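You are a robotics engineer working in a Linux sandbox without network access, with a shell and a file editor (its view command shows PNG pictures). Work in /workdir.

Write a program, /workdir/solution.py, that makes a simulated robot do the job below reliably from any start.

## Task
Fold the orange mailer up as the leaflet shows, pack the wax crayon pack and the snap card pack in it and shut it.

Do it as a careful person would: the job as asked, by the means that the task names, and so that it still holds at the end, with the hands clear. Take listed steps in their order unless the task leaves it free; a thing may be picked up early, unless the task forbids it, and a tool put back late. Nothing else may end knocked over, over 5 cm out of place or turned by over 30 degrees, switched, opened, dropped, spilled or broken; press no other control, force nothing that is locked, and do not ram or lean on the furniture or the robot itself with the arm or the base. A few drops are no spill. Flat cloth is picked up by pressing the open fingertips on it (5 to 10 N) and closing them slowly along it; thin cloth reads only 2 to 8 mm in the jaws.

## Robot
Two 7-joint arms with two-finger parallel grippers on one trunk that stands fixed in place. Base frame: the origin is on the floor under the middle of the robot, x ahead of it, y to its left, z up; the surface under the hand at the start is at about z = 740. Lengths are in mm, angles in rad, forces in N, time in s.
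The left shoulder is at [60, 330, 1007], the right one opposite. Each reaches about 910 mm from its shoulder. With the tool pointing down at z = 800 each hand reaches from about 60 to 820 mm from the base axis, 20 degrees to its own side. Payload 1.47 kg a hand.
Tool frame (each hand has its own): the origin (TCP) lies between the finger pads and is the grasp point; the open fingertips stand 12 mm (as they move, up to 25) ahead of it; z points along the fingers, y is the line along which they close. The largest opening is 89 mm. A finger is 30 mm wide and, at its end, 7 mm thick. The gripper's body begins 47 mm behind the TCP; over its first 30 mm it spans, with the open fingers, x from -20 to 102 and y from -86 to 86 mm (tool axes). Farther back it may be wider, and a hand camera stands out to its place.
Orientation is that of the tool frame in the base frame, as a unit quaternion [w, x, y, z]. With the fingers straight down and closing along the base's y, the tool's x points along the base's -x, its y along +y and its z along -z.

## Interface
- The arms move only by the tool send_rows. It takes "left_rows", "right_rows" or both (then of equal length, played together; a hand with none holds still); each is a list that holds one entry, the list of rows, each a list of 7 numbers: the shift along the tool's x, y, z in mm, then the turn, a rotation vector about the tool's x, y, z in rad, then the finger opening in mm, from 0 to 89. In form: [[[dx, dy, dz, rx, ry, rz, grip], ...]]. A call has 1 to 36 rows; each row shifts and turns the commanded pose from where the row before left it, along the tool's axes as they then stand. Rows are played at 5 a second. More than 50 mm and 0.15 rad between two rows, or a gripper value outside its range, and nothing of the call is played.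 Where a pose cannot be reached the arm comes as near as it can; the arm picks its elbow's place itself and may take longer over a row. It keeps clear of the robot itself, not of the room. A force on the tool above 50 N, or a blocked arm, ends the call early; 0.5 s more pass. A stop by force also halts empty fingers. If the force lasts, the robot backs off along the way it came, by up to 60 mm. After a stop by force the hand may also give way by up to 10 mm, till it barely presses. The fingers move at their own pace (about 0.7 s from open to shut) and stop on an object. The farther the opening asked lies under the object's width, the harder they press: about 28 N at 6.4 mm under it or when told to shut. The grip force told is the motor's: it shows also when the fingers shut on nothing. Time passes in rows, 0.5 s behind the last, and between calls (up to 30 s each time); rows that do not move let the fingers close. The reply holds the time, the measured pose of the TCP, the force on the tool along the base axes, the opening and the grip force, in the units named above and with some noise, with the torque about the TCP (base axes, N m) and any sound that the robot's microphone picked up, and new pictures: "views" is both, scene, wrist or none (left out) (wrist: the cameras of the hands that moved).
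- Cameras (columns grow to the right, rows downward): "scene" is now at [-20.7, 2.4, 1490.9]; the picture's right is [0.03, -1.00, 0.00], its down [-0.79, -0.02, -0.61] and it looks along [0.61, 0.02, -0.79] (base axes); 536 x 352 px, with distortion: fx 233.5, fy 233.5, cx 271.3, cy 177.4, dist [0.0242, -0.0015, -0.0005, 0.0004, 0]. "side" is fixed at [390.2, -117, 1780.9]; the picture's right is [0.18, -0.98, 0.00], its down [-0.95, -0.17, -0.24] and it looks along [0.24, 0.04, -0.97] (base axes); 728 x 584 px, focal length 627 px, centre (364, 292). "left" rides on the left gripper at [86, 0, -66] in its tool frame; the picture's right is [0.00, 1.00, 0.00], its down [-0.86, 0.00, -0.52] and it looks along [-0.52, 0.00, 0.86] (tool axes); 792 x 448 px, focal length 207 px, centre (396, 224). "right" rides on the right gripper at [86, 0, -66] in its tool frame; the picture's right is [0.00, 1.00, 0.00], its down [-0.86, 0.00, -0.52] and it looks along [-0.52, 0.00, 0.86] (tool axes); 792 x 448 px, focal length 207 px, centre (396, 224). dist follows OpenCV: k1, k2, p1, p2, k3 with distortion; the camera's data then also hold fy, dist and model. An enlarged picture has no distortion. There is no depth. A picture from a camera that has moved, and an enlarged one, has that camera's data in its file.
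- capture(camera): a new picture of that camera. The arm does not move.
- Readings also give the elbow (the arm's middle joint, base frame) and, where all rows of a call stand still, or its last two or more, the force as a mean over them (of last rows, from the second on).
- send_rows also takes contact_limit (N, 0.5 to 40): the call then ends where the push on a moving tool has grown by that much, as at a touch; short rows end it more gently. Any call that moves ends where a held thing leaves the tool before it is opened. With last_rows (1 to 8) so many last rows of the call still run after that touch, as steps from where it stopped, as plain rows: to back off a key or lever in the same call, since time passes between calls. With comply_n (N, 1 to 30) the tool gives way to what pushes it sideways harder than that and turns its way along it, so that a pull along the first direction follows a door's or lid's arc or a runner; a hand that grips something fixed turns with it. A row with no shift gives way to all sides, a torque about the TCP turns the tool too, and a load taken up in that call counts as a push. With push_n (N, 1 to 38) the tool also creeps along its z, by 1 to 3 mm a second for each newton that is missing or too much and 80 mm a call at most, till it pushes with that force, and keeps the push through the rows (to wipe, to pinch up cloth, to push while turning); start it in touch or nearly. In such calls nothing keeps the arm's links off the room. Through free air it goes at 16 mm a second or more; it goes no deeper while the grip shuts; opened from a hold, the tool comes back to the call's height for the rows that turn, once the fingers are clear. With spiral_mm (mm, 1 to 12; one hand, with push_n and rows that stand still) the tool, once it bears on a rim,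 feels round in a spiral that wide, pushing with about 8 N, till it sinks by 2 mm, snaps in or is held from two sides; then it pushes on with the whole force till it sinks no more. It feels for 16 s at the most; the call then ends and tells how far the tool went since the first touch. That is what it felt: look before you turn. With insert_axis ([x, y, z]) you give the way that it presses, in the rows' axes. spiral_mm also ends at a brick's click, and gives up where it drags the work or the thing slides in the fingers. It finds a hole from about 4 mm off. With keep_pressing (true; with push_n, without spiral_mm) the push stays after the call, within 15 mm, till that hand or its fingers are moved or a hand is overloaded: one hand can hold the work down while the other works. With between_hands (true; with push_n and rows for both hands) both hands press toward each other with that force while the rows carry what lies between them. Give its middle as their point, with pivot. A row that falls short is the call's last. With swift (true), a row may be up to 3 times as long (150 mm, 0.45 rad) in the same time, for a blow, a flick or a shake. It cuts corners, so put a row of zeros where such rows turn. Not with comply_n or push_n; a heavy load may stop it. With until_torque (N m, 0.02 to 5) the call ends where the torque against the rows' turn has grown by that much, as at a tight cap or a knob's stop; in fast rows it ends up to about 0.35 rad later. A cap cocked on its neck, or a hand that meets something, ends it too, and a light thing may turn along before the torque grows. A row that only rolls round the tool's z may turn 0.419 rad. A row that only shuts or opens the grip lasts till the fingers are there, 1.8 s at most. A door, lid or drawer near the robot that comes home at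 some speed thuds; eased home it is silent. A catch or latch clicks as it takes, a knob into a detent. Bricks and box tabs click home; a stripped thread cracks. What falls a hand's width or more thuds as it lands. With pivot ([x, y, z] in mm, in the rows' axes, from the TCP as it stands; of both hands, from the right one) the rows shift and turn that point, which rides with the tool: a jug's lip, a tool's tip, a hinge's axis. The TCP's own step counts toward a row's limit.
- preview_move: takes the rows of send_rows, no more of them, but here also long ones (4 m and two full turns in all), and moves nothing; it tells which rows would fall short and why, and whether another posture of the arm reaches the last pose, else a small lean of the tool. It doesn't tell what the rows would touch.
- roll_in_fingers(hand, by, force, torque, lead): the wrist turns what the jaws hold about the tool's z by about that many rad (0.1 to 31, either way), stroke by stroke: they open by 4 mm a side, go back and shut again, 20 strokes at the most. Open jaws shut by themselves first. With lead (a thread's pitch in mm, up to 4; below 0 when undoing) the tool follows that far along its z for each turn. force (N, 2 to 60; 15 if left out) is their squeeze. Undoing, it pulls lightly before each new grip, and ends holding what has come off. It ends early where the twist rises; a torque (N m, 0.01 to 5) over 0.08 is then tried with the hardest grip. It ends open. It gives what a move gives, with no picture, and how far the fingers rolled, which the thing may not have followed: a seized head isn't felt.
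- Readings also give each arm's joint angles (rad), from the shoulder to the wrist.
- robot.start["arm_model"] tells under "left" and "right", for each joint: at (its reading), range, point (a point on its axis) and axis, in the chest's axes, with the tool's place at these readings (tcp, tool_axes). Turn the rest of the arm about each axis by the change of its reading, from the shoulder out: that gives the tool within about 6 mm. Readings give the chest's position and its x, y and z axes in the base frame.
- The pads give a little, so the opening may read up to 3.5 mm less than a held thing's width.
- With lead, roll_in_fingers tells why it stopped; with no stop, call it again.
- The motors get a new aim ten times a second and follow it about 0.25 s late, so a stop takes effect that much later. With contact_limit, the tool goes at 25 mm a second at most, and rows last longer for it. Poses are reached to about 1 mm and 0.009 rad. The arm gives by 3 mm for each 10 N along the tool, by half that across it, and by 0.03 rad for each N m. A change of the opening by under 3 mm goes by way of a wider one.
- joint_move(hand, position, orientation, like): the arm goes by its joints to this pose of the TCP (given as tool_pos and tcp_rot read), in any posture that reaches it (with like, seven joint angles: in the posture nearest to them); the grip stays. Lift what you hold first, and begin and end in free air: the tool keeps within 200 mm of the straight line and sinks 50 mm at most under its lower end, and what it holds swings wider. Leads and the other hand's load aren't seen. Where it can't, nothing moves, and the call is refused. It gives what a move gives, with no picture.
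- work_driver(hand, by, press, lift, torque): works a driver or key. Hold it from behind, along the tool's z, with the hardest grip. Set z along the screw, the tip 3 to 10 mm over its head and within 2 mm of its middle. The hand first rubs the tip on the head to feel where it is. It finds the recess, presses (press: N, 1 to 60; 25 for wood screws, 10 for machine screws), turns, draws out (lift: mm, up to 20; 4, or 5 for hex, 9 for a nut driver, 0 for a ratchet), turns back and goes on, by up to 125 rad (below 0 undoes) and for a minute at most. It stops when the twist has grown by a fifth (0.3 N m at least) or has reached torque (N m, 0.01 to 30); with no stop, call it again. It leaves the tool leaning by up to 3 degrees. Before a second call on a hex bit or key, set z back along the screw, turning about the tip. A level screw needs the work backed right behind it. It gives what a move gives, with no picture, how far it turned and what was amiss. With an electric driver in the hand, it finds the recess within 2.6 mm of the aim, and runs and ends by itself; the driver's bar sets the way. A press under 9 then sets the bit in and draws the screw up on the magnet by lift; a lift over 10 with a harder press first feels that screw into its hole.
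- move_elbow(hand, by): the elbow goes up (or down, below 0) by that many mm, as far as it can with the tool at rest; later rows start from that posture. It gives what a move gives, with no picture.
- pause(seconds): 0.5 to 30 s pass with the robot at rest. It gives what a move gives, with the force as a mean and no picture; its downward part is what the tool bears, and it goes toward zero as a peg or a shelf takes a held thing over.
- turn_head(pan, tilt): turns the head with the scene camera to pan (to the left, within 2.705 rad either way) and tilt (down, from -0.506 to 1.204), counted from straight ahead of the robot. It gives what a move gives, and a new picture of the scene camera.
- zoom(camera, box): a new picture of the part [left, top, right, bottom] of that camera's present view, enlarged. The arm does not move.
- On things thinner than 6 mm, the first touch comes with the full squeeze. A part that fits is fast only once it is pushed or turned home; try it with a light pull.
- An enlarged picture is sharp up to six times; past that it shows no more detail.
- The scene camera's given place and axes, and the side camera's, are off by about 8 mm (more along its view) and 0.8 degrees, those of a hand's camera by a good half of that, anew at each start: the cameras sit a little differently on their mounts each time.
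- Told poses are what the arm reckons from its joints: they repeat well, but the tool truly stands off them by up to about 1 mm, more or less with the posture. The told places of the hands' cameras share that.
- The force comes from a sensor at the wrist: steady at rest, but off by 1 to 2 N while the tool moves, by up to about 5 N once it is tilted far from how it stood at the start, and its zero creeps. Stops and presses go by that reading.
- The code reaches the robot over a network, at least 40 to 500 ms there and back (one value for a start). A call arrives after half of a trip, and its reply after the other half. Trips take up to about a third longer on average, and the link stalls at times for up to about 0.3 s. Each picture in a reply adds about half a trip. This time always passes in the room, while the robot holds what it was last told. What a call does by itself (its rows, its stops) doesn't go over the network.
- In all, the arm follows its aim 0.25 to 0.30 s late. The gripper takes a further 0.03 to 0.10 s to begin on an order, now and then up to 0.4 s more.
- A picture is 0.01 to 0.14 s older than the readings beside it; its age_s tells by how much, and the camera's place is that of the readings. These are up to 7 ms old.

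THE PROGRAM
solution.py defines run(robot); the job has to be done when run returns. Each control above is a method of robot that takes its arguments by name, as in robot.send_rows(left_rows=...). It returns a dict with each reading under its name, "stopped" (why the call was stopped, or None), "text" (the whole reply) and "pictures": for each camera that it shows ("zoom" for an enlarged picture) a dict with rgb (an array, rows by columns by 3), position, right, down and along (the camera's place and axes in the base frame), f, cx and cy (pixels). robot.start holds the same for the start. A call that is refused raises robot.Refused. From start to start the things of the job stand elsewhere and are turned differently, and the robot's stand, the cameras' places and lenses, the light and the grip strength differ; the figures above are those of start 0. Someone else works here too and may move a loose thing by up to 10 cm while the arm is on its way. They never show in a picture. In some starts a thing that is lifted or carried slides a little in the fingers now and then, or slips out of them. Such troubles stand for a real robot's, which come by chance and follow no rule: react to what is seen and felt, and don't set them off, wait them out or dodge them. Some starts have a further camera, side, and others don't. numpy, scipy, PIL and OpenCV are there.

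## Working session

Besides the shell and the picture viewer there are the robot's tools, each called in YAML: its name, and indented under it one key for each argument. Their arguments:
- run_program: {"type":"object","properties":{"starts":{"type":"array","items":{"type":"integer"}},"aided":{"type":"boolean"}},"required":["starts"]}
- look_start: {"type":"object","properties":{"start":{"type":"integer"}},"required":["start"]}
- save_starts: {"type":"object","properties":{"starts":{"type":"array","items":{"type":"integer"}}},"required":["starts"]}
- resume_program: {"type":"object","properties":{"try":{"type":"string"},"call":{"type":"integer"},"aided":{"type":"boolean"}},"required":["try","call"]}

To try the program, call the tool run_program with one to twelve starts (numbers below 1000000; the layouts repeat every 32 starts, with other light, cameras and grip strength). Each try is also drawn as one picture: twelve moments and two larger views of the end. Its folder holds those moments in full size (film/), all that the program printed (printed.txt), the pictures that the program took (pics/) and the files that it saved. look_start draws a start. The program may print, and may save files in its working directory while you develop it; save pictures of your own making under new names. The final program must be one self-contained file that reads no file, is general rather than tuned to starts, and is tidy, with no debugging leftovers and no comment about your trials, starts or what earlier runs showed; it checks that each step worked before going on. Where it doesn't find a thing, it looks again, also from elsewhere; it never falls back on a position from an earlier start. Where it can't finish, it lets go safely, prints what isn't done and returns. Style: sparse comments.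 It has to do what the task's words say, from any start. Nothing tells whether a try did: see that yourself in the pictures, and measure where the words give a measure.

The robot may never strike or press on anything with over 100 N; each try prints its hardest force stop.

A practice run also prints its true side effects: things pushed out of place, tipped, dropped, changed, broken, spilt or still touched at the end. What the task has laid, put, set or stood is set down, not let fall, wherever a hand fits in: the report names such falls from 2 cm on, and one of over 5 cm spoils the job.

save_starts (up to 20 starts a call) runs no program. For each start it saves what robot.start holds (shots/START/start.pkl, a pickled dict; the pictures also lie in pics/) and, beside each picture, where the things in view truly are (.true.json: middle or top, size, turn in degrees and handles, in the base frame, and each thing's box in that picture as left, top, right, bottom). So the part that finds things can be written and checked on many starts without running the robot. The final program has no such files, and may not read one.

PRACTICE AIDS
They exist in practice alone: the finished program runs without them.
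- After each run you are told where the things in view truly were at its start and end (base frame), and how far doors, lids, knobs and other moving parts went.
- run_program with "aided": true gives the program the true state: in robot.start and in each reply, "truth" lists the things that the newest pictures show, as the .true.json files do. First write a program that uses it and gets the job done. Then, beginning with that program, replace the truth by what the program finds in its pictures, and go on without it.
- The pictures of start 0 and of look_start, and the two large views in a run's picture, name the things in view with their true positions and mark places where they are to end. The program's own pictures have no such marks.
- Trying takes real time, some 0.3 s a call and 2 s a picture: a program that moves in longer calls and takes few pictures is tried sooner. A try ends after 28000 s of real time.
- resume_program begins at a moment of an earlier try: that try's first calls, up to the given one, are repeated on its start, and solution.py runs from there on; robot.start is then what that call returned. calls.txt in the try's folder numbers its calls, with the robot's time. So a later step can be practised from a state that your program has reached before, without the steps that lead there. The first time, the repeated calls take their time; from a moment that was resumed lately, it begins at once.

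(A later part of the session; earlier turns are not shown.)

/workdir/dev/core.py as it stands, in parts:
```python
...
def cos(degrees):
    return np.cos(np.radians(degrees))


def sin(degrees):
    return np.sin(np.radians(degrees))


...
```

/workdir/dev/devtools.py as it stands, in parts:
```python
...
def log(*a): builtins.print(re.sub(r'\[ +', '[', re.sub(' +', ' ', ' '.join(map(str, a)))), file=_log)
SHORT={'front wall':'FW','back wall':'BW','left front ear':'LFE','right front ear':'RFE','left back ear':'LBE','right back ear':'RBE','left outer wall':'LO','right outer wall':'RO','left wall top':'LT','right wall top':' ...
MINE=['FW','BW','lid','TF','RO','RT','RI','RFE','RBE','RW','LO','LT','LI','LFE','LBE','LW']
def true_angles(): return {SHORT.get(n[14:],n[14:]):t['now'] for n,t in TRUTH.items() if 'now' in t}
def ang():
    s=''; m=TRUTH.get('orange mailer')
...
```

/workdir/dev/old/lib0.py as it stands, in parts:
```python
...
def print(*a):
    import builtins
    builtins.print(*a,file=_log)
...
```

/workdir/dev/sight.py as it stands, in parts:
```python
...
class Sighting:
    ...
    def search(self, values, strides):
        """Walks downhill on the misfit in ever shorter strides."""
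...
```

run_program:
  starts: [2,5,6,7,8,9,10,11]
  aided: true

```text
start 2: the program ran to its end; ended at 615 s after 372 calls; force stops 0; side effects: none; picture: runs/049_start2/film.png
truly, at the start (base frame, mm): orange mailer middle [553.0, 85.0, 741.0], turned -84.0 degrees; wax crayon pack middle [682.0, 290.0, 749.0], turned 33.0 degrees; orange mailer inside top [557.0, 85.0, 743.0], turned -84.0 degrees; snap card pack middle [474.0, -289.0, 749.0], turned 25.0 degrees; orange mailer right front ear middle [480.0, -39.0, 741.0], turned to -0.0 degrees (shut 90.0, open 0.0); orange mailer right inner wall middle [574.0, -108.0, 741.0], turned to 0.0 degrees (shut 90.0, open 0.0); orange mailer right wall top middle [571.0, -74.0, 741.0], turned to 0.0 degrees (shut 90.0, open 0.0); orange mailer right outer wall middle [567.0, -40.0, 741.0], turned to -0.0 degrees (shut 90.0, open 0.0); orange mailer left front ear middle [454.0, 189.0, 741.0], turned to -0.0 degrees (shut 90.0, open 0.0); orange mailer left inner wall middle [531.0, 278.0, 741.0], turned to 0.0 degrees (shut 90.0, open 0.0); orange mailer left wall top middle [535.0, 244.0, 741.0], turned to 0.0 degrees (shut 90.0, open 0.0); orange mailer left outer wall middle [539.0, 209.0, 741.0], turned to -0.0 degrees (shut 90.0, open 0.0); orange mailer front wall middle [466.0, 75.0, 741.0], turned to 0.0 degrees (shut 90.0, open 0.0); orange mailer right back ear middle [652.0, -20.0, 741.0], turned to 0.0 degrees (shut 90.0, open 0.0); orange mailer left back ear middle [626.0, 208.0, 741.0], turned to 0.0 degrees (shut 90.0, open 0.0); orange mailer back wall middle [641.0, 94.0, 741.0], turned to -0.0 degrees (shut 90.0, open 0.0)
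truly, at the end (base frame, mm): orange mailer middle [484.0, -1.0, 741.0], turned -89.0 degrees; wax crayon pack middle [484.0, -2.0, 771.0], turned -88.0 degrees; orange mailer inside top [488.0, -1.0, 743.0], turned -89.0 degrees; orange mailer right wall top middle [485.0, -91.0, 805.0], turned to 89.9 degrees (shut 90.0, open 0.0); orange mailer left wall top middle [482.0, 90.0, 805.0], turned to 90.0 degrees (shut 90.0, open 0.0); orange mailer right outer wall middle [485.0, -94.0, 773.0], turned to 89.6 degrees (shut 90.0, open 0.0); orange mailer left outer wall middle [482.0, 93.0, 773.0], turned to 89.6 degrees (shut 90.0, open 0.0); orange mailer left back ear middle [513.0, 90.0, 771.0], turned to 89.5 degrees (shut 90.0, open 0.0); orange mailer right back ear middle [516.0, -90.0, 771.0], turned to 89.5 degrees (shut 90.0, open 0.0); orange mailer right lid wing middle [486.0, -83.0, 779.0], turned to 89.0 degrees (shut 90.0, open 0.0); orange mailer left lid wing middle [483.0, 82.0, 779.0], turned to 89.0 degrees (shut 90.0, open 0.0); orange mailer right inner wall middle [485.0, -87.0, 774.0], turned to 89.4 degrees (shut 90.0, open 0.0); orange mailer left inner wall middle [482.0, 86.0, 774.0], turned to 89.4 degrees (shut 90.0, open 0.0); orange mailer right front ear middle [454.0, -91.0, 772.0], turned to 89.5 degrees (shut 90.0, open 0.0); orange mailer left front ear middle [450.0, 89.0, 772.0], turned to 89.5 degrees (shut 90.0, open 0.0); orange mailer lid middle [484.0, -1.0, 803.0], turned to 91.2 degrees (shut 90.0, open 0.0)
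truly, parts that move: orange mailer right front ear turns from 90 (shut) to 0 (open) degrees: -0 at the start, -45.8 to 158.9 on the way, 89.5 at the end; orange mailer right inner wall turns from 90 (shut) to 0 (open) degrees: 0 at the start, 0 to 109.2 on the way, 89.4 at the end; orange mailer right wall top turns from 90 (shut) to 0 (open) degrees: 0 at the start, 0 to 99 on the way, 89.9 at the end; orange mailer right outer wall turns from 90 (shut) to 0 (open) degrees: -0 at the start, -0 to 90.4 on the way, 89.6 at the end; orange mailer left front ear turns from 90 (shut) to 0 (open) degrees: -0 at the start, -45.8 to 160.3 on the way, 89.5 at the end; orange mailer left inner wall turns from 90 (shut) to 0 (open) degrees: 0 at the start, 0 to 109.2 on the way, 89.4 at the end; orange mailer left wall top turns from 90 (shut) to 0 (open) degrees: 0 at the start, 0 to 99.4 on the way, 90 at the end; orange mailer left outer wall turns from 90 (shut) to 0 (open) degrees: -0 at the start, -0.5 to 90.4 on the way, 89.6 at the end
slide the mailer into place: a fingertip caught on something
slide the mailer into place: a fingertip caught on something
The mailer is folded, packed and shut.

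start 5: the program ran to its end; ended at 613 s after 363 calls; force stops 0; side effects: none; picture: runs/049_start5/film.png
truly, at the start (base frame, mm): orange mailer middle [599.0, 115.0, 741.0], turned -113.0 degrees; wax crayon pack middle [598.0, 345.0, 749.0], turned -144.0 degrees; orange mailer inside top [603.0, 113.0, 743.0], turned -113.0 degrees; snap card pack middle [484.0, -333.0, 749.0], turned 54.0 degrees; orange mailer right inner wall middle [524.0, -64.0, 741.0], turned to 0.0 degrees (shut 90.0, open 0.0); orange mailer right wall top middle [537.0, -33.0, 741.0], turned to 0.0 degrees (shut 90.0, open 0.0); orange mailer right outer wall middle [551.0, -1.0, 741.0], turned to -0.0 degrees (shut 90.0, open 0.0); orange mailer right front ear middle [475.0, 42.0, 741.0], turned to -0.0 degrees (shut 90.0, open 0.0); orange mailer front wall middle [518.0, 149.0, 741.0], turned to 0.0 degrees (shut 90.0, open 0.0); orange mailer left front ear middle [564.0, 254.0, 741.0], turned to -0.0 degrees (shut 90.0, open 0.0); orange mailer right back ear middle [635.0, -25.0, 741.0], turned to 0.0 degrees (shut 90.0, open 0.0); orange mailer left outer wall middle [647.0, 230.0, 741.0], turned to -0.0 degrees (shut 90.0, open 0.0); orange mailer right lid wing middle [720.0, -50.0, 741.0], turned to 0.0 degrees (shut 90.0, open 0.0); orange mailer left wall top middle [661.0, 262.0, 741.0], turned to 0.0 degrees (shut 90.0, open 0.0); orange mailer left inner wall middle [674.0, 294.0, 741.0], turned to 0.0 degrees (shut 90.0, open 0.0); orange mailer back wall middle [680.0, 81.0, 741.0], turned to -0.0 degrees (shut 90.0, open 0.0)
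truly, at the end (base frame, mm): orange mailer middle [482.0, 2.0, 741.0], turned -89.0 degrees; wax crayon pack middle [479.0, 0.0, 771.0], turned 92.0 degrees; orange mailer inside top [486.0, 2.0, 743.0], turned -89.0 degrees; snap card pack middle [482.0, 3.0, 752.0], turned 2.0 degrees; orange mailer left wall top middle [480.0, 92.0, 805.0], turned to 87.6 degrees (shut 90.0, open 0.0); orange mailer right wall top middle [484.0, -88.0, 805.0], turned to 89.3 degrees (shut 90.0, open 0.0); orange mailer left outer wall middle [480.0, 96.0, 773.0], turned to 89.6 degrees (shut 90.0, open 0.0); orange mailer left back ear middle [511.0, 93.0, 771.0], turned to 89.5 degrees (shut 90.0, open 0.0); orange mailer right outer wall middle [484.0, -91.0, 773.0], turned to 89.6 degrees (shut 90.0, open 0.0); orange mailer left lid wing middle [481.0, 85.0, 779.0], turned to 89.0 degrees (shut 90.0, open 0.0); orange mailer left inner wall middle [480.0, 89.0, 774.0], turned to 91.8 degrees (shut 90.0, open 0.0); orange mailer right back ear middle [515.0, -87.0, 771.0], turned to 89.5 degrees (shut 90.0, open 0.0); orange mailer right lid wing middle [485.0, -80.0, 779.0], turned to 89.0 degrees (shut 90.0, open 0.0); orange mailer right inner wall middle [484.0, -84.0, 774.0], turned to 90.0 degrees (shut 90.0, open 0.0); orange mailer left front ear middle [448.0, 91.0, 772.0], turned to 89.5 degrees (shut 90.0, open 0.0); orange mailer right front ear middle [453.0, -89.0, 772.0], turned to 89.5 degrees (shut 90.0, open 0.0)
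truly, parts that move: orange mailer right inner wall turns from 90 (shut) to 0 (open) degrees: 0 at the start, 0 to 108.9 on the way, 90 at the end; orange mailer right wall top turns from 90 (shut) to 0 (open) degrees: 0 at the start, 0 to 99.3 on the way, 89.3 at the end; orange mailer right outer wall turns from 90 (shut) to 0 (open) degrees: -0 at the start, -0.5 to 90.4 on the way, 89.6 at the end; orange mailer right front ear turns from 90 (shut) to 0 (open) degrees: -0 at the start, -47.2 to 161.9 on the way, 89.5 at the end; orange mailer front wall turns from 90 (shut) to 0 (open) degrees: 0 at the start, 0 to 151.7 on the way, 89.3 at the end; orange mailer left front ear turns from 90 (shut) to 0 (open) degrees: -0 at the start, -47.2 to 158.8 on the way, 89.5 at the end; orange mailer right back ear turns from 90 (shut) to 0 (open) degrees: 0 at the start, -71.8 to 152 on the way, 89.5 at the end; orange mailer left outer wall turns from 90 (shut) to 0 (open) degrees: -0 at the start, -0 to 90.4 on the way, 89.6 at the end
slide the mailer into place: a fingertip caught on something
The mailer is folded, packed and shut.

start 6: the program ran to its end; ended at 639 s after 369 calls; force stops 0; side effects: none; picture: runs/049_start6/film.png
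truly, at the start (base frame, mm): orange mailer middle [604.0, 73.0, 741.0], turned 134.0 degrees; wax crayon pack middle [494.0, 411.0, 749.0], turned -16.0 degrees; orange mailer inside top [601.0, 70.0, 743.0], turned 134.0 degrees; snap card pack middle [590.0, -295.0, 749.0], turned 88.0 degrees; orange mailer tuck flap middle [420.0, -106.0, 741.0], turned to -0.0 degrees (shut 90.0, open 0.0); orange mailer lid middle [479.0, -49.0, 741.0], turned to -0.0 degrees (shut 90.0, open 0.0); orange mailer left lid wing middle [552.0, -124.0, 741.0], turned to 0.0 degrees (shut 90.0, open 0.0); orange mailer right lid wing middle [405.0, 27.0, 741.0], turned to 0.0 degrees (shut 90.0, open 0.0); orange mailer back wall middle [541.0, 11.0, 741.0], turned to -0.0 degrees (shut 90.0, open 0.0); orange mailer left back ear middle [622.0, -70.0, 741.0], turned to 0.0 degrees (shut 90.0, open 0.0); orange mailer right inner wall middle [469.0, 212.0, 741.0], turned to 0.0 degrees (shut 90.0, open 0.0); orange mailer right wall top middle [493.0, 188.0, 741.0], turned to 0.0 degrees (shut 90.0, open 0.0); orange mailer right back ear middle [462.0, 95.0, 741.0], turned to 0.0 degrees (shut 90.0, open 0.0); orange mailer right outer wall middle [517.0, 163.0, 741.0], turned to -0.0 degrees (shut 90.0, open 0.0); orange mailer right front ear middle [586.0, 216.0, 741.0], turned to -0.0 degrees (shut 90.0, open 0.0); orange mailer left outer wall middle [691.0, -17.0, 741.0], turned to -0.0 degrees (shut 90.0, open 0.0)
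truly, at the end (base frame, mm): orange mailer middle [484.0, 3.0, 741.0], turned -88.0 degrees; wax crayon pack middle [484.0, 1.0, 771.0], turned -88.0 degrees; snap card pack middle [485.0, 3.0, 752.0], turned 2.0 degrees; orange mailer left wall top middle [481.0, 93.0, 804.0], turned to 93.2 degrees (shut 90.0, open 0.0); orange mailer right wall top middle [486.0, -87.0, 804.0], turned to 92.7 degrees (shut 90.0, open 0.0); orange mailer left outer wall middle [481.0, 96.0, 773.0], turned to 89.6 degrees (shut 90.0, open 0.0); orange mailer left back ear middle [512.0, 94.0, 771.0], turned to 89.5 degrees (shut 90.0, open 0.0); orange mailer left lid wing middle [482.0, 85.0, 779.0], turned to 89.0 degrees (shut 90.0, open 0.0); orange mailer right outer wall middle [486.0, -90.0, 773.0], turned to 89.6 degrees (shut 90.0, open 0.0); orange mailer left inner wall middle [481.0, 89.0, 773.0], turned to 86.1 degrees (shut 90.0, open 0.0); orange mailer right lid wing middle [487.0, -79.0, 779.0], turned to 89.0 degrees (shut 90.0, open 0.0); orange mailer right inner wall middle [486.0, -83.0, 773.0], turned to 86.7 degrees (shut 90.0, open 0.0); orange mailer left front ear middle [449.0, 92.0, 772.0], turned to 89.5 degrees (shut 90.0, open 0.0); orange mailer right front ear middle [454.0, -88.0, 772.0], turned to 89.5 degrees (shut 90.0, open 0.0); orange mailer lid middle [484.0, 3.0, 802.0], turned to 91.1 degrees (shut 90.0, open 0.0); orange mailer back wall middle [540.0, 5.0, 773.0], turned to 91.2 degrees (shut 90.0, open 0.0)
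truly, parts that move: orange mailer tuck flap turns from 90 (shut) to 0 (open) degrees: -0 at the start, -0 to 121.9 on the way, 88.5 at the end; orange mailer lid turns from 90 (shut) to 0 (open) degrees: -0 at the start, -94.6 to 91.1 on the way, 91.1 at the end; orange mailer left lid wing turns from 90 (shut) to 0 (open) degrees: 0 at the start, -0.7 to 93.2 on the way, 89 at the end; orange mailer right lid wing turns from 90 (shut) to 0 (open) degrees: 0 at the start, -0.4 to 92.9 on the way, 89 at the end; orange mailer back wall turns from 90 (shut) to 0 (open) degrees: -0 at the start, -0 to 160.1 on the way, 91.2 at the end; orange mailer left back ear turns from 90 (shut) to 0 (open) degrees: 0 at the start, -75.2 to 155.6 on the way, 89.5 at the end; orange mailer right inner wall turns from 90 (shut) to 0 (open) degrees: 0 at the start, 0 to 109 on the way, 86.7 at the end; orange mailer right wall top turns from 90 (shut) to 0 (open) degrees: 0 at the start, 0 to 99.3 on the way, 92.7 at the end
slide the mailer into place: a fingertip caught on something
slide the mailer into place: a fingertip caught on something
The mailer is folded, packed and shut.

start 7: the program ran to its end; ended at 642 s after 347 calls; force stops 0; side effects: none; picture: runs/049_start7/film.png
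truly, at the start (base frame, mm): orange mailer middle [580.0, -13.0, 741.0], turned -62.0 degrees; wax crayon pack middle [628.0, 405.0, 749.0], turned 158.0 degrees; orange mailer inside top [584.0, -11.0, 743.0], turned -62.0 degrees; snap card pack middle [554.0, -338.0, 749.0], turned -124.0 degrees; orange mailer left inner wall middle [489.0, 159.0, 741.0], turned to 0.0 degrees (shut 90.0, open 0.0); orange mailer left wall top middle [505.0, 128.0, 741.0], turned to 0.0 degrees (shut 90.0, open 0.0); orange mailer left outer wall middle [522.0, 98.0, 741.0], turned to -0.0 degrees (shut 90.0, open 0.0); orange mailer left front ear middle [450.0, 48.0, 741.0], turned to -0.0 degrees (shut 90.0, open 0.0); orange mailer left back ear middle [603.0, 129.0, 741.0], turned to 0.0 degrees (shut 90.0, open 0.0); orange mailer front wall middle [503.0, -54.0, 741.0], turned to 0.0 degrees (shut 90.0, open 0.0); orange mailer right front ear middle [558.0, -155.0, 741.0], turned to -0.0 degrees (shut 90.0, open 0.0); orange mailer left lid wing middle [685.0, 162.0, 741.0], turned to 0.0 degrees (shut 90.0, open 0.0); orange mailer back wall middle [658.0, 29.0, 741.0], turned to -0.0 degrees (shut 90.0, open 0.0); orange mailer right outer wall middle [639.0, -123.0, 741.0], turned to -0.0 degrees (shut 90.0, open 0.0); orange mailer right wall top middle [655.0, -154.0, 741.0], turned to 0.0 degrees (shut 90.0, open 0.0); orange mailer right inner wall middle [671.0, -184.0, 741.0], turned to 0.0 degrees (shut 90.0, open 0.0)
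truly, at the end (base frame, mm): orange mailer middle [484.0, 2.0, 741.0], turned -88.0 degrees; wax crayon pack middle [482.0, 2.0, 771.0], turned 91.0 degrees; orange mailer inside top [488.0, 2.0, 743.0], turned -88.0 degrees; snap card pack middle [482.0, 2.0, 752.0], turned -178.0 degrees; orange mailer left wall top middle [481.0, 92.0, 804.0], turned to 92.8 degrees (shut 90.0, open 0.0); orange mailer right wall top middle [487.0, -88.0, 805.0], turned to 89.3 degrees (shut 90.0, open 0.0); orange mailer left outer wall middle [481.0, 95.0, 773.0], turned to 89.6 degrees (shut 90.0, open 0.0); orange mailer left back ear middle [512.0, 93.0, 771.0], turned to 89.5 degrees (shut 90.0, open 0.0); orange mailer right outer wall middle [487.0, -92.0, 773.0], turned to 89.6 degrees (shut 90.0, open 0.0); orange mailer left lid wing middle [482.0, 84.0, 779.0], turned to 89.0 degrees (shut 90.0, open 0.0); orange mailer left inner wall middle [481.0, 88.0, 773.0], turned to 86.6 degrees (shut 90.0, open 0.0); orange mailer right back ear middle [517.0, -87.0, 771.0], turned to 89.5 degrees (shut 90.0, open 0.0); orange mailer right lid wing middle [487.0, -81.0, 779.0], turned to 89.0 degrees (shut 90.0, open 0.0); orange mailer right inner wall middle [486.0, -85.0, 774.0], turned to 90.1 degrees (shut 90.0, open 0.0); orange mailer left front ear middle [449.0, 91.0, 772.0], turned to 89.5 degrees (shut 90.0, open 0.0); orange mailer right front ear middle [455.0, -89.0, 772.0], turned to 89.5 degrees (shut 90.0, open 0.0)
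truly, parts that move: orange mailer left inner wall turns from 90 (shut) to 0 (open) degrees: 0 at the start, 0 to 108.7 on the way, 86.6 at the end; orange mailer left wall top turns from 90 (shut) to 0 (open) degrees: 0 at the start, 0 to 99.4 on the way, 92.8 at the end; orange mailer left outer wall turns from 90 (shut) to 0 (open) degrees: -0 at the start, -0.5 to 90.4 on the way, 89.6 at the end; orange mailer left front ear turns from 90 (shut) to 0 (open) degrees: -0 at the start, -49.2 to 157.9 on the way, 89.5 at the end; orange mailer left back ear turns from 90 (shut) to 0 (open) degrees: 0 at the start, -73.2 to 155.1 on the way, 89.5 at the end; orange mailer front wall turns from 90 (shut) to 0 (open) degrees: 0 at the start, 0 to 152.2 on the way, 89.1 at the end; orange mailer right front ear turns from 90 (shut) to 0 (open) degrees: -0 at the start, -49.2 to 158.2 on the way, 89.5 at the end; orange mailer left lid wing turns from 90 (shut) to 0 (open) degrees: 0 at the start, -0.6 to 93 on the way, 89 at the end
slide the mailer into place: a fingertip caught on something
slide the mailer into place: a fingertip caught on something
The mailer is folded, packed and shut.

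start 8: the program ran to its end; ended at 694 s after 360 calls; force stops 0; side effects: none; picture: runs/049_start8/film.png
truly, at the start (base frame, mm): orange mailer middle [561.0, 185.0, 741.0], turned -75.0 degrees; wax crayon pack middle [553.0, 503.0, 749.0], turned -166.0 degrees; orange mailer inside top [565.0, 186.0, 743.0], turned -75.0 degrees; snap card pack middle [648.0, -164.0, 749.0], turned 88.0 degrees; orange mailer right front ear middle [508.0, 51.0, 741.0], turned to -0.0 degrees (shut 90.0, open 0.0); orange mailer right inner wall middle [613.0, -2.0, 741.0], turned to 0.0 degrees (shut 90.0, open 0.0); orange mailer right wall top middle [604.0, 31.0, 741.0], turned to 0.0 degrees (shut 90.0, open 0.0); orange mailer left front ear middle [447.0, 273.0, 741.0], turned to -0.0 degrees (shut 90.0, open 0.0); orange mailer right outer wall middle [595.0, 65.0, 741.0], turned to -0.0 degrees (shut 90.0, open 0.0); orange mailer left wall top middle [519.0, 339.0, 741.0], turned to 0.0 degrees (shut 90.0, open 0.0); orange mailer left outer wall middle [528.0, 306.0, 741.0], turned to -0.0 degrees (shut 90.0, open 0.0); orange mailer front wall middle [477.0, 162.0, 741.0], turned to 0.0 degrees (shut 90.0, open 0.0); orange mailer left inner wall middle [509.0, 372.0, 741.0], turned to 0.0 degrees (shut 90.0, open 0.0); orange mailer right back ear middle [675.0, 98.0, 741.0], turned to 0.0 degrees (shut 90.0, open 0.0); orange mailer left back ear middle [614.0, 319.0, 741.0], turned to 0.0 degrees (shut 90.0, open 0.0); orange mailer back wall middle [646.0, 209.0, 741.0], turned to -0.0 degrees (shut 90.0, open 0.0)
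truly, at the end (base frame, mm): orange mailer middle [483.0, 2.0, 741.0], turned -88.0 degrees; wax crayon pack middle [483.0, 1.0, 771.0], turned 92.0 degrees; orange mailer inside top [487.0, 2.0, 743.0], turned -88.0 degrees; snap card pack middle [483.0, 2.0, 752.0], turned 2.0 degrees; orange mailer left wall top middle [480.0, 92.0, 805.0], turned to 87.6 degrees (shut 90.0, open 0.0); orange mailer right wall top middle [486.0, -89.0, 805.0], turned to 89.2 degrees (shut 90.0, open 0.0); orange mailer left outer wall middle [480.0, 95.0, 773.0], turned to 89.6 degrees (shut 90.0, open 0.0); orange mailer right outer wall middle [486.0, -92.0, 773.0], turned to 89.6 degrees (shut 90.0, open 0.0); orange mailer left back ear middle [511.0, 93.0, 771.0], turned to 89.5 degrees (shut 90.0, open 0.0); orange mailer left lid wing middle [482.0, 84.0, 779.0], turned to 89.0 degrees (shut 90.0, open 0.0); orange mailer right back ear middle [517.0, -88.0, 771.0], turned to 89.5 degrees (shut 90.0, open 0.0); orange mailer right lid wing middle [487.0, -81.0, 779.0], turned to 89.0 degrees (shut 90.0, open 0.0); orange mailer left inner wall middle [481.0, 88.0, 774.0], turned to 91.8 degrees (shut 90.0, open 0.0); orange mailer right inner wall middle [486.0, -85.0, 774.0], turned to 90.2 degrees (shut 90.0, open 0.0); orange mailer right front ear middle [455.0, -90.0, 772.0], turned to 89.5 degrees (shut 90.0, open 0.0); orange mailer left front ear middle [449.0, 91.0, 772.0], turned to 89.5 degrees (shut 90.0, open 0.0)
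truly, parts that move: orange mailer right front ear turns from 90 (shut) to 0 (open) degrees: -0 at the start, -48.3 to 157.9 on the way, 89.5 at the end; orange mailer right inner wall turns from 90 (shut) to 0 (open) degrees: 0 at the start, 0 to 109.5 on the way, 90.2 at the end; orange mailer right wall top turns from 90 (shut) to 0 (open) degrees: 0 at the start, 0 to 99.4 on the way, 89.2 at the end; orange mailer left front ear turns from 90 (shut) to 0 (open) degrees: -0 at the start, -48.3 to 157.8 on the way, 89.5 at the end; orange mailer right outer wall turns from 90 (shut) to 0 (open) degrees: -0 at the start, -0 to 90.4 on the way, 89.6 at the end; orange mailer left wall top turns from 90 (shut) to 0 (open) degrees: 0 at the start, 0 to 99.2 on the way, 87.6 at the end; orange mailer left outer wall turns from 90 (shut) to 0 (open) degrees: -0 at the start, -0.4 to 90.4 on the way, 89.6 at the end; orange mailer front wall turns from 90 (shut) to 0 (open) degrees: 0 at the start, 0 to 152 on the way, 89.5 at the end
slide the mailer into place: a fingertip caught on something
slide the mailer into place: a fingertip caught on something
The mailer is folded, packed and shut.

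start 9: the program ran to its end; ended at 791 s after 383 calls; force stops 0; side effects: none; picture: runs/049_start9/film.png
truly, at the start (base frame, mm): orange mailer middle [519.0, -18.0, 741.0], turned -98.0 degrees; wax crayon pack middle [571.0, 345.0, 749.0], turned -146.0 degrees; orange mailer inside top [523.0, -18.0, 743.0], turned -98.0 degrees; snap card pack middle [638.0, -317.0, 749.0], turned 141.0 degrees; orange mailer left inner wall middle [544.0, 175.0, 741.0], turned to 0.0 degrees (shut 90.0, open 0.0); orange mailer right front ear middle [418.0, -120.0, 741.0], turned to -0.0 degrees (shut 90.0, open 0.0); orange mailer right outer wall middle [502.0, -142.0, 741.0], turned to -0.0 degrees (shut 90.0, open 0.0); orange mailer right wall top middle [498.0, -176.0, 741.0], turned to 0.0 degrees (shut 90.0, open 0.0); orange mailer left wall top middle [540.0, 141.0, 741.0], turned to 0.0 degrees (shut 90.0, open 0.0); orange mailer right inner wall middle [493.0, -210.0, 741.0], turned to 0.0 degrees (shut 90.0, open 0.0); orange mailer left front ear middle [448.0, 108.0, 741.0], turned to -0.0 degrees (shut 90.0, open 0.0); orange mailer left outer wall middle [535.0, 106.0, 741.0], turned to -0.0 degrees (shut 90.0, open 0.0); orange mailer front wall middle [432.0, -6.0, 741.0], turned to 0.0 degrees (shut 90.0, open 0.0); orange mailer right back ear middle [590.0, -143.0, 741.0], turned to 0.0 degrees (shut 90.0, open 0.0); orange mailer left back ear middle [620.0, 85.0, 741.0], turned to 0.0 degrees (shut 90.0, open 0.0); orange mailer back wall middle [606.0, -29.0, 741.0], turned to -0.0 degrees (shut 90.0, open 0.0)
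truly, at the end (base frame, mm): orange mailer middle [483.0, -1.0, 741.0], turned -88.0 degrees; wax crayon pack middle [483.0, -2.0, 771.0], turned 91.0 degrees; orange mailer inside top [487.0, -1.0, 743.0], turned -88.0 degrees; snap card pack middle [484.0, -2.0, 752.0], turned -179.0 degrees; orange mailer right wall top middle [486.0, -91.0, 805.0], turned to 89.6 degrees (shut 90.0, open 0.0); orange mailer left wall top middle [480.0, 89.0, 805.0], turned to 89.0 degrees (shut 90.0, open 0.0); orange mailer right outer wall middle [486.0, -94.0, 773.0], turned to 89.6 degrees (shut 90.0, open 0.0); orange mailer left outer wall middle [480.0, 93.0, 773.0], turned to 89.6 degrees (shut 90.0, open 0.0); orange mailer left back ear middle [511.0, 90.0, 771.0], turned to 89.5 degrees (shut 90.0, open 0.0); orange mailer right back ear middle [517.0, -90.0, 771.0], turned to 89.5 degrees (shut 90.0, open 0.0); orange mailer right lid wing middle [487.0, -83.0, 779.0], turned to 89.0 degrees (shut 90.0, open 0.0); orange mailer left lid wing middle [482.0, 82.0, 779.0], turned to 89.0 degrees (shut 90.0, open 0.0); orange mailer right inner wall middle [486.0, -87.0, 774.0], turned to 89.7 degrees (shut 90.0, open 0.0); orange mailer left inner wall middle [480.0, 86.0, 774.0], turned to 90.3 degrees (shut 90.0, open 0.0); orange mailer right front ear middle [454.0, -92.0, 772.0], turned to 89.5 degrees (shut 90.0, open 0.0); orange mailer left front ear middle [448.0, 88.0, 772.0], turned to 89.5 degrees (shut 90.0, open 0.0)
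truly, parts that move: orange mailer left inner wall turns from 90 (shut) to 0 (open) degrees: 0 at the start, 0 to 109.2 on the way, 90.3 at the end; orange mailer right front ear turns from 90 (shut) to 0 (open) degrees: -0 at the start, -49.3 to 159.6 on the way, 89.5 at the end; orange mailer right outer wall turns from 90 (shut) to 0 (open) degrees: -0 at the start, -0.5 to 90.4 on the way, 89.6 at the end; orange mailer right wall top turns from 90 (shut) to 0 (open) degrees: 0 at the start, 0 to 99.2 on the way, 89.6 at the end; orange mailer left wall top turns from 90 (shut) to 0 (open) degrees: 0 at the start, 0 to 99.3 on the way, 89 at the end; orange mailer right inner wall turns from 90 (shut) to 0 (open) degrees: 0 at the start, 0 to 108.5 on the way, 89.7 at the end; orange mailer left front ear turns from 90 (shut) to 0 (open) degrees: -0 at the start, -49.3 to 161.4 on the way, 89.5 at the end; orange mailer left outer wall turns from 90 (shut) to 0 (open) degrees: -0 at the start, -0 to 90.4 on the way, 89.6 at the end
slide the mailer into place: a fingertip caught on something
pack the wax crayon pack: the wax crayon pack isn't in the fingers
The mailer is folded, packed and shut.

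start 10: the program ran to its end; ended at 621 s after 360 calls; force stops 0; side effects: none; picture: runs/049_start10/film.png
truly, at the start (base frame, mm): orange mailer middle [514.0, 152.0, 741.0], turned -134.0 degrees; wax crayon pack middle [493.0, 383.0, 749.0], turned 28.0 degrees; orange mailer inside top [517.0, 150.0, 743.0], turned -134.0 degrees; snap card pack middle [721.0, -202.0, 749.0], turned -22.0 degrees; orange mailer left front ear middle [531.0, 295.0, 741.0], turned to -0.0 degrees (shut 90.0, open 0.0); orange mailer front wall middle [451.0, 213.0, 741.0], turned to 0.0 degrees (shut 90.0, open 0.0); orange mailer left outer wall middle [601.0, 243.0, 741.0], turned to -0.0 degrees (shut 90.0, open 0.0); orange mailer left wall top middle [625.0, 268.0, 741.0], turned to 0.0 degrees (shut 90.0, open 0.0); orange mailer left inner wall middle [649.0, 293.0, 741.0], turned to 0.0 degrees (shut 90.0, open 0.0); orange mailer left back ear middle [656.0, 175.0, 741.0], turned to 0.0 degrees (shut 90.0, open 0.0); orange mailer right front ear middle [372.0, 129.0, 741.0], turned to -0.0 degrees (shut 90.0, open 0.0); orange mailer back wall middle [578.0, 91.0, 741.0], turned to -0.0 degrees (shut 90.0, open 0.0); orange mailer right outer wall middle [428.0, 62.0, 741.0], turned to -0.0 degrees (shut 90.0, open 0.0); orange mailer left lid wing middle [713.0, 107.0, 741.0], turned to 0.0 degrees (shut 90.0, open 0.0); orange mailer right wall top middle [404.0, 37.0, 741.0], turned to 0.0 degrees (shut 90.0, open 0.0); orange mailer right back ear middle [497.0, 9.0, 741.0], turned to 0.0 degrees (shut 90.0, open 0.0)
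truly, at the end (base frame, mm): orange mailer middle [481.0, -2.0, 741.0], turned -88.0 degrees; wax crayon pack middle [482.0, -4.0, 771.0], turned -88.0 degrees; orange mailer inside top [485.0, -2.0, 743.0], turned -88.0 degrees; snap card pack middle [482.0, -3.0, 752.0], turned 1.0 degrees; orange mailer right wall top middle [484.0, -92.0, 805.0], turned to 89.2 degrees (shut 90.0, open 0.0); orange mailer left wall top middle [479.0, 88.0, 804.0], turned to 92.3 degrees (shut 90.0, open 0.0); orange mailer right outer wall middle [484.0, -96.0, 773.0], turned to 89.6 degrees (shut 90.0, open 0.0); orange mailer right back ear middle [515.0, -91.0, 772.0], turned to 89.5 degrees (shut 90.0, open 0.0); orange mailer right lid wing middle [486.0, -84.0, 779.0], turned to 89.0 degrees (shut 90.0, open 0.0); orange mailer left outer wall middle [478.0, 91.0, 773.0], turned to 89.6 degrees (shut 90.0, open 0.0); orange mailer left back ear middle [510.0, 89.0, 772.0], turned to 89.5 degrees (shut 90.0, open 0.0); orange mailer right inner wall middle [483.0, -88.0, 774.0], turned to 90.2 degrees (shut 90.0, open 0.0); orange mailer left lid wing middle [482.0, 80.0, 779.0], turned to 89.0 degrees (shut 90.0, open 0.0); orange mailer right front ear middle [452.0, -93.0, 772.0], turned to 89.5 degrees (shut 90.0, open 0.0); orange mailer left inner wall middle [479.0, 84.0, 773.0], turned to 87.1 degrees (shut 90.0, open 0.0); orange mailer left front ear middle [447.0, 87.0, 772.0], turned to 89.5 degrees (shut 90.0, open 0.0)
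truly, parts that move: orange mailer left front ear turns from 90 (shut) to 0 (open) degrees: -0 at the start, -50.9 to 161.2 on the way, 89.5 at the end; orange mailer front wall turns from 90 (shut) to 0 (open) degrees: 0 at the start, 0 to 152.7 on the way, 89.6 at the end; orange mailer left outer wall turns from 90 (shut) to 0 (open) degrees: -0 at the start, -0 to 90.4 on the way, 89.6 at the end; orange mailer left wall top turns from 90 (shut) to 0 (open) degrees: 0 at the start, 0 to 99.3 on the way, 92.3 at the end; orange mailer left inner wall turns from 90 (shut) to 0 (open) degrees: 0 at the start, 0 to 106.9 on the way, 87.1 at the end; orange mailer left back ear turns from 90 (shut) to 0 (open) degrees: 0 at the start, -71 to 152.3 on the way, 89.5 at the end; orange mailer right front ear turns from 90 (shut) to 0 (open) degrees: -0 at the start, -50.9 to 160.2 on the way, 89.5 at the end; orange mailer back wall turns from 90 (shut) to 0 (open) degrees: -0 at the start, -0 to 158.8 on the way, 89.3 at the end
pack the wax crayon pack: the wax crayon pack isn't in the fingers
The mailer is folded, packed and shut.

start 11: the program ran to its end; ended at 837 s after 413 calls; force stops 1, the hardest at 56 N; side effects: none; picture: runs/049_start11/film.png
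truly, at the start (base frame, mm): orange mailer middle [506.0, 67.0, 741.0], turned -47.0 degrees; wax crayon pack middle [506.0, 451.0, 749.0], turned 50.0 degrees; orange mailer inside top [508.0, 69.0, 743.0], turned -47.0 degrees; snap card pack middle [460.0, -174.0, 749.0], turned -143.0 degrees; orange mailer front wall middle [442.0, 6.0, 741.0], turned to 0.0 degrees (shut 90.0, open 0.0); orange mailer left inner wall middle [372.0, 208.0, 741.0], turned to 0.0 degrees (shut 90.0, open 0.0); orange mailer left wall top middle [396.0, 183.0, 741.0], turned to 0.0 degrees (shut 90.0, open 0.0); orange mailer right front ear middle [521.0, -77.0, 741.0], turned to -0.0 degrees (shut 90.0, open 0.0); orange mailer left outer wall middle [420.0, 157.0, 741.0], turned to -0.0 degrees (shut 90.0, open 0.0); orange mailer left back ear middle [490.0, 210.0, 741.0], turned to 0.0 degrees (shut 90.0, open 0.0); orange mailer left front ear middle [364.0, 91.0, 741.0], turned to -0.0 degrees (shut 90.0, open 0.0); orange mailer left lid wing middle [560.0, 263.0, 741.0], turned to 0.0 degrees (shut 90.0, open 0.0); orange mailer right outer wall middle [591.0, -24.0, 741.0], turned to -0.0 degrees (shut 90.0, open 0.0); orange mailer back wall middle [570.0, 127.0, 741.0], turned to -0.0 degrees (shut 90.0, open 0.0); orange mailer right wall top middle [615.0, -50.0, 741.0], turned to 0.0 degrees (shut 90.0, open 0.0); orange mailer right inner wall middle [639.0, -75.0, 741.0], turned to 0.0 degrees (shut 90.0, open 0.0)
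truly, at the end (base frame, mm): orange mailer middle [489.0, 122.0, 741.0], turned -87.0 degrees; wax crayon pack middle [493.0, 122.0, 771.0], turned -87.0 degrees; orange mailer inside top [493.0, 122.0, 743.0], turned -87.0 degrees; snap card pack middle [492.0, 123.0, 752.0], turned -177.0 degrees; orange mailer left wall top middle [485.0, 212.0, 805.0], turned to 88.9 degrees (shut 90.0, open 0.0); orange mailer left lid wing middle [487.0, 205.0, 779.0], turned to 89.0 degrees (shut 90.0, open 0.0); orange mailer left back ear middle [516.0, 214.0, 771.0], turned to 89.5 degrees (shut 90.0, open 0.0); orange mailer left outer wall middle [485.0, 216.0, 773.0], turned to 89.6 degrees (shut 90.0, open 0.0); orange mailer left inner wall middle [485.0, 208.0, 774.0], turned to 90.5 degrees (shut 90.0, open 0.0); orange mailer left front ear middle [453.0, 211.0, 772.0], turned to 89.5 degrees (shut 90.0, open 0.0); orange mailer lid middle [491.0, 122.0, 803.0], turned to 91.7 degrees (shut 90.0, open 0.0); orange mailer back wall middle [546.0, 125.0, 773.0], turned to 90.4 degrees (shut 90.0, open 0.0); orange mailer tuck flap middle [436.0, 120.0, 772.0], turned to 87.8 degrees (shut 90.0, open 0.0); orange mailer front wall middle [433.0, 119.0, 773.0], turned to 89.7 degrees (shut 90.0, open 0.0); orange mailer right wall top middle [494.0, 32.0, 804.0], turned to 92.9 degrees (shut 90.0, open 0.0); orange mailer right lid wing middle [495.0, 40.0, 779.0], turned to 89.0 degrees (shut 90.0, open 0.0)
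truly, parts that move: orange mailer front wall turns from 90 (shut) to 0 (open) degrees: 0 at the start, 0 to 152.3 on the way, 89.7 at the end; orange mailer left inner wall turns from 90 (shut) to 0 (open) degrees: 0 at the start, 0 to 109 on the way, 90.5 at the end; orange mailer left wall top turns from 90 (shut) to 0 (open) degrees: 0 at the start, 0 to 99.2 on the way, 88.9 at the end; orange mailer right front ear turns from 90 (shut) to 0 (open) degrees: -0 at the start, -49.3 to 157.6 on the way, 89.5 at the end; orange mailer left outer wall turns from 90 (shut) to 0 (open) degrees: -0 at the start, -0.5 to 90.4 on the way, 89.6 at the end; orange mailer left back ear turns from 90 (shut) to 0 (open) degrees: 0 at the start, -69.9 to 154.4 on the way, 89.5 at the end; orange mailer left front ear turns from 90 (shut) to 0 (open) degrees: -0 at the start, -49.3 to 157.7 on the way, 89.5 at the end; orange mailer left lid wing turns from 90 (shut) to 0 (open) degrees: 0 at the start, -0.5 to 92.5 on the way, 89 at the end
slide the mailer into place: a fingertip caught on something
slide the mailer into place: a fingertip caught on something
slide the mailer into place: a fingertip caught on something
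pack the snap card pack: stopped in row 3 (right hand): the force on the tool passed its limit at 56 N (the readings are from after the stop); the commanded pose is now the measured one
The mailer is folded, packed and shut.
```

```bash
cd /workdir && cat > brief.sh <<'E'
#!/bin/bash
cd /workdir; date; n=$(ls runs | tail -1 | cut -c1-3); n=${1:-$n}
for d in runs/${n}_*; do echo "== $d $(grep -c '^stroke' $d/log.txt) strokes, $(grep -c '^park' $d/log.txt) parks, clicks $(grep -c 'SOUND.*click' $d/log.txt), pinches $(grep -c '^g0' $d/log.txt)"; grep -E "^(STOP|SNAG|FAILED|DONE|REACH|JUMP|caught|SOUND.*thud)" $d/log.txt | grep -v "STOP.*held thing" | cut -c1-150; done
E
chmod +x brief.sh; ./brief.sh
```

```text
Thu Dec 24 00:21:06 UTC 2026
== runs/049_start10 1 strokes, 2 parks, clicks 2, pinches 2
SNAG pack the wax crayon pack the wax crayon pack isn't in the fingers
DONE
== runs/049_start11 4 strokes, 2 parks, clicks 2, pinches 3
caught c37 L[-106 17 0] F[0 -2 4] R[193 -130 0] F[1 -1 4] | 497,-2,742 y-46 t0 | 
SNAG slide the mailer into place a fingertip caught on something
caught c53 L[-134 43 0] F[-1 -2 4] R[171 -91 0] F[0 0 4] | 493,-30,742 y-44 t0 | 
SNAG slide the mailer into place a fingertip caught on something
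caught c69 L[-153 39 0] F[0 -1 5] R[171 -38 0] F[0 0 3] | 501,-35,742 y-31 t0 | 
SNAG slide the mailer into place a fingertip caught on something
STOP 300 stopped in row 3 (right hand): the force on the tool passed its limit at 56 N (the readings are from after the stop); the commanded pose is n
SNAG pack the snap card pack stopped in row 3 (right hand): the force on the tool passed its limit at 56 N (the readings are from after the stop); the
DONE
== runs/049_start2 3 strokes, 2 parks, clicks 2, pinches 2
caught c54 L[-71 -30 0] F[-1 -2 4] R[246 -136 0] F[2 0 2] | 481,-12,742 y-75 t0 | 
SNAG slide the mailer into place a fingertip caught on something
caught c70 L[-129 -48 0] F[1 -2 5] R[184 72 0] F[0 1 2] | 500,-37,742 y-28 t0 | 
SNAG slide the mailer into place a fingertip caught on something
DONE
== runs/049_start5 2 strokes, 2 parks, clicks 2, pinches 3
caught c54 L[-42 -82 0] F[-2 0 2] R[269 35 0] F[1 -2 5] | 533,19,741 y-118 t0 | 
SNAG slide the mailer into place a fingertip caught on something
DONE
== runs/049_start6 4 strokes, 1 parks, clicks 2, pinches 2
caught c37 L[282 -43 0] F[2 4 8] R[36 267 0] F[-2 -1 4] | 498,147,742 y136 t0 | 
SNAG slide the mailer into place a fingertip caught on something
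caught c53 L[188 10 0] F[1 4 7] R[-174 180 0] F[-2 0 4] | 476,152,742 y162 t0 | 
SNAG slide the mailer into place a fingertip caught on something
DONE
== runs/049_start7 3 strokes, 0 parks, clicks 2, pinches 2
caught c19 L[-167 20 0] F[-3 -4 7] R[139 -111 0] F[1 0 4] | 536,-21,742 y-58 t0 | 
SNAG slide the mailer into place a fingertip caught on something
caught c39 L[-131 -41 1] F[1 -3 5] R[188 61 0] F[0 1 3] | 559,-39,742 y-15 t0 | 
SNAG slide the mailer into place a fingertip caught on something
DONE
== runs/049_start8 3 strokes, 1 parks, clicks 2, pinches 2
caught c37 L[31 -26 0] F[-1 -3 6] R[345 -139 0] F[2 1 5] | 534,-18,742 y-68 t0 | 
SNAG slide the mailer into place a fingertip caught on something
caught c53 L[-154 24 0] F[-1 -3 6] R[177 -21 0] F[0 -2 4] | 541,-28,742 y-49 t0 | 
SNAG slide the mailer into place a fingertip caught on something
DONE
== runs/049_start9 2 strokes, 2 parks, clicks 2, pinches 2
caught c37 L[-187 -89 0] F[-1 1 4] R[133 7 0] F[1 -4 6] | 481,13,741 y-108 t0 | 
SNAG slide the mailer into place a fingertip caught on something
SNAG pack the wax crayon pack the wax crayon pack isn't in the fingers
DONE
```

```bash
cd /workdir; python3 - <<'P'
import re,glob,numpy as np
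for f in sorted(glob.glob('runs/049_*/log.txt')):
    L=open(f).read().split('\n')
    for i,l in enumerate(L):
        if l.startswith('down c') and ' R[' in l and ' L[' in l: d=l
        if l.startswith('stroke'): s=l
        if l.startswith('caught'):
            x,y,yaw=map(float,re.search(r'\| (-?\d+),(-?\d+),\d+ y(-?\d+)',d).groups()); c,n=np.cos(np.radians(yaw)),np.sin(np.radians(yaw))
            out=[]
            for h in 'LR':
                u,v,z=map(float,re.search(h+r'\[(-?\d+) (-?\d+) (-?\d+)',l).groups()); out.append((round(x+c*u-n*v),round(y+n*u+c*v)))
            print(f[9:16],l[7:11],out,re.findall(r'F\[[^\]]*\]',l),s)
P
grep -B8 -A8 "SNAG pack" runs/049_start9/log.txt | cut -c1-150; grep -B6 -A5 "SNAG pack" runs/049_start10/log.txt | cut -c1-150;  grep -B9 -A14 "SNAG pack" runs/049_start11/log.txt | cut -c1-150
```

```text
start11 c37  [(446, 156), (543, -163)] ['F[0 -2 4]', 'F[1 -1 4]'] stroke 24 [(-149.5, 74.5), (149.5, -74.5)] 0 0
start11 c53  [(435, 124), (550, -188)] ['F[-1 -2 4]', 'F[0 0 4]'] stroke 19 [(-149.5, 74.5), (149.5, -74.5)] 0 0
start11 c69  [(410, 105), (590, -175)] ['F[0 -1 5]', 'F[0 0 3]'] stroke 18 [(-149.5, 74.5), (149.5, -74.5)] 0 0
start2/ c54  [(516, 152), (443, -174)] ['F[-1 -2 4]', 'F[2 0 2]'] stroke 37 [(-149.5, 74.5), (149.5, -74.5)] 0 0
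start2/ c70  [(401, 100), (598, -171)] ['F[1 -2 5]', 'F[0 1 2]'] stroke 27 [(-149.5, 74.5), (149.5, -74.5)] 0 0
start5/ c54  [(540, 186), (526, -146)] ['F[-2 0 2]', 'F[1 -2 5]'] stroke 32 [(-149.5, -74.5), (149.5, 74.5)] 0 0
start6/ c37  [(439, 306), (387, -87)] ['F[2 4 8]', 'F[-2 -1 4]'] stroke 32 [(149.5, -74.5), (-85, 245.5)] 0 0
start6/ c53  [(356, 270), (498, -103)] ['F[1 4 7]', 'F[-2 0 4]'] stroke 22 [(149.5, -74.5), (-85, 245.5)] 0 0
start7/ c19  [(519, 144), (547, -188)] ['F[-3 -4 7]', 'F[1 0 4]'] stroke 26 [(-149.5, 74.5), (149.5, -74.5)] 0 0
start7/ c39  [(432, 70), (684, -151)] ['F[1 -3 5]', 'F[0 1 3]'] stroke 22 [(-149.5, 74.5), (149.5, -74.5)] 0 0
start8/ c37  [(544, 148), (516, -184)] ['F[-1 -3 6]', 'F[2 1 5]'] stroke 40 [(-149.5, 74.5), (149.5, -74.5)] 0 0
start8/ c53  [(498, 134), (580, -190)] ['F[-1 -3 6]', 'F[0 -2 4]'] stroke 24 [(-149.5, 74.5), (149.5, -74.5)] 0 0
start9/ c37  [(457, 180), (507, -151)] ['F[-1 1 4]', 'F[1 -4 6]'] stroke 32 [(-149.5, -74.5), (149.5, 74.5)] 0 0
 packed? snap card pack [-11.3 8.4] [14.6 10.2]
 packed? wax crayon pack [-348.1 95.8] [-291.9 64. ]
 pack wax [570.2 343.4 34.3] 0.000 err [-0.8 -1.6 0.3] z749 t0
 pack wax [568.1 342.9 34.6] 0.000 err [-2.9 -2.1 0.6] z749 t0
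 pack wax [570.4 343.4 35.9] 0.000 err [-0.6 -1.6 1.9] z749 t0
grasp c285 L[-345 88 4] F[0 0 0] o52.4 | 480,1,741 y-90 t0 | 
 glance [-0.8 2. -0.1] 0.000
STOP 288 stopped in row 9 (left hand): the held thing left the tool; the commanded pose is now the measured one
SNAG pack the wax crayon pack the wax crayon pack isn't in the fingers
 look [480.6 -0.9 -90.3] 0.000 err [0.6 -1.9 -0.3] 
MARK pack the wax crayon pack call 294 t=612 480,1,741 y-90 t0 | 
 packed? wax crayon pack [-167.3 14. ] [-171.7 9.7]
 pack wax [492.2 153.5 75.9] 0.068 err [6.2 -5.5 -14.1] z749 t0
 pack wax [481.4 155.5 88.6] 0.000 err [-4.6 -3.5 -1.4] z749 t0
park wax crayon pack [481.4 155.5 88.6] [590. 410. 740.] 0
 pack wax [484.9 161.2 89.4] 0.000 err [-1.1 2.2 -0.6] z749 t0
 pack wax [484.8 154.5 89.6] 0.000 err [-1.2 -4.5 -0.4] z749 t0
 pack wax [490.1 382.4 26.2] 0.000 err [-2.9 -0.6 -1.8] z749 t0
 pack wax [489.4 381.3 28.3] 0.000 err [-3.6 -1.7 0.3] z749 t0
 pack wax [491.6 382.5 28.2] 0.000 err [-1.4 -0.5 0.2] z749 t0
grasp c268 L[-382 12 4] F[1 0 0] o51.9 | 480,2,741 y-90 t0 | 
 glance [-0.3 2.2 -0.1] 0.000
STOP 271 stopped in row 8 (left hand): the held thing left the tool; the commanded pose is now the measured one
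SNAG pack the wax crayon pack the wax crayon pack isn't in the fingers
 look [479.4 -0.5 -90.1] 0.000 err [-0.6 -2.5 -0.1] 
MARK pack the wax crayon pack call 277 t=485 480,2,741 y-90 t0 | 
 packed? wax crayon pack [-182.7 11. ] [-178.1 10.5]
 pack wax [482.7 169.2 83.6] 0.000 err [-1.3 -2.8 -6.4] z749 t0
park wax crayon pack [482.7 169.2 83.6] [590. 410. 740.] 0
 look [481.8 -0.5 -89.8] 0.000 err [1.8 -1.5 0.2] 
MARK slide the mailer into place call 288 t=596 480,1,741 y-90 t0 | 
 packed? snap card pack [366.5 107.6] [405.8 110.8]
 pack snap [589.5 -412.2 -0.2] 0.021 err [0.5 -1.2 -0.2] z749 t0
 pack snap [589.3 -408.7 -0. ] 0.000 err [0.3 2.3 -0. ] z749 t0
 pack snap [588.7 -409.3 0.4] 0.000 err [-0.3 1.7 0.4] z749 t0
grasp c296 R[408 105 8] F[0 1 0] o55.9 | 480,1,741 y-90 t0 | 
 glance [-0.7 -1. -0.1] 0.000
STOP 300 stopped in row 3 (right hand): the force on the tool passed its limit at 56 N (the readings are from after the stop); the commanded pose is n
SNAG pack the snap card pack stopped in row 3 (right hand): the force on the tool passed its limit at 56 N (the readings are from after the stop); the
 search 0.766
 look [486.7 122.4 -88.5] 0.000 err [2.7 -0.6 -0.5] 
MARK pack the snap card pack call 310 t=631 484,123,741 y-88 t0 | lid=-50
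 packed? snap card pack [297.7 12.8] [338.8 10.9]
 pack snap [498.7 -205.1 -6.1] 0.000 err [0.7 5.9 -0.1] z749 t0
park snap card pack [498.7 -205.1 -6.1] [590. -410. 740.] 0
 pack snap [496.6 -209.9 -6.1] 0.000 err [-1.4 1.1 -0.1] z749 t0
 pack snap [498.4 -209.4 -7.9] 0.000 err [0.4 1.6 -1.9] z749 t0
grasp c318 R[332 3 4] F[-1 0 0] o55.9 | 484,123,741 y-88 t0 | 
 look [486.5 122.6 -88.5] 0.000 err [2.5 -0.4 -0.5] 
MARK move the snap card pack aside call 327 t=659 484,123,741 y-88 t0 | 
 pack snap [590.9 -411.2 0. ] 0.018 err [-0.1 -1.2 0. ] z749 t0
 pack snap [590.7 -407.9 0.3] 0.000 err [-0.3 2.1 0.3] z749 t0
 pack snap [590.5 -408.3 0.7] 0.000 err [-0.5 1.7 0.7] z749 t0
```

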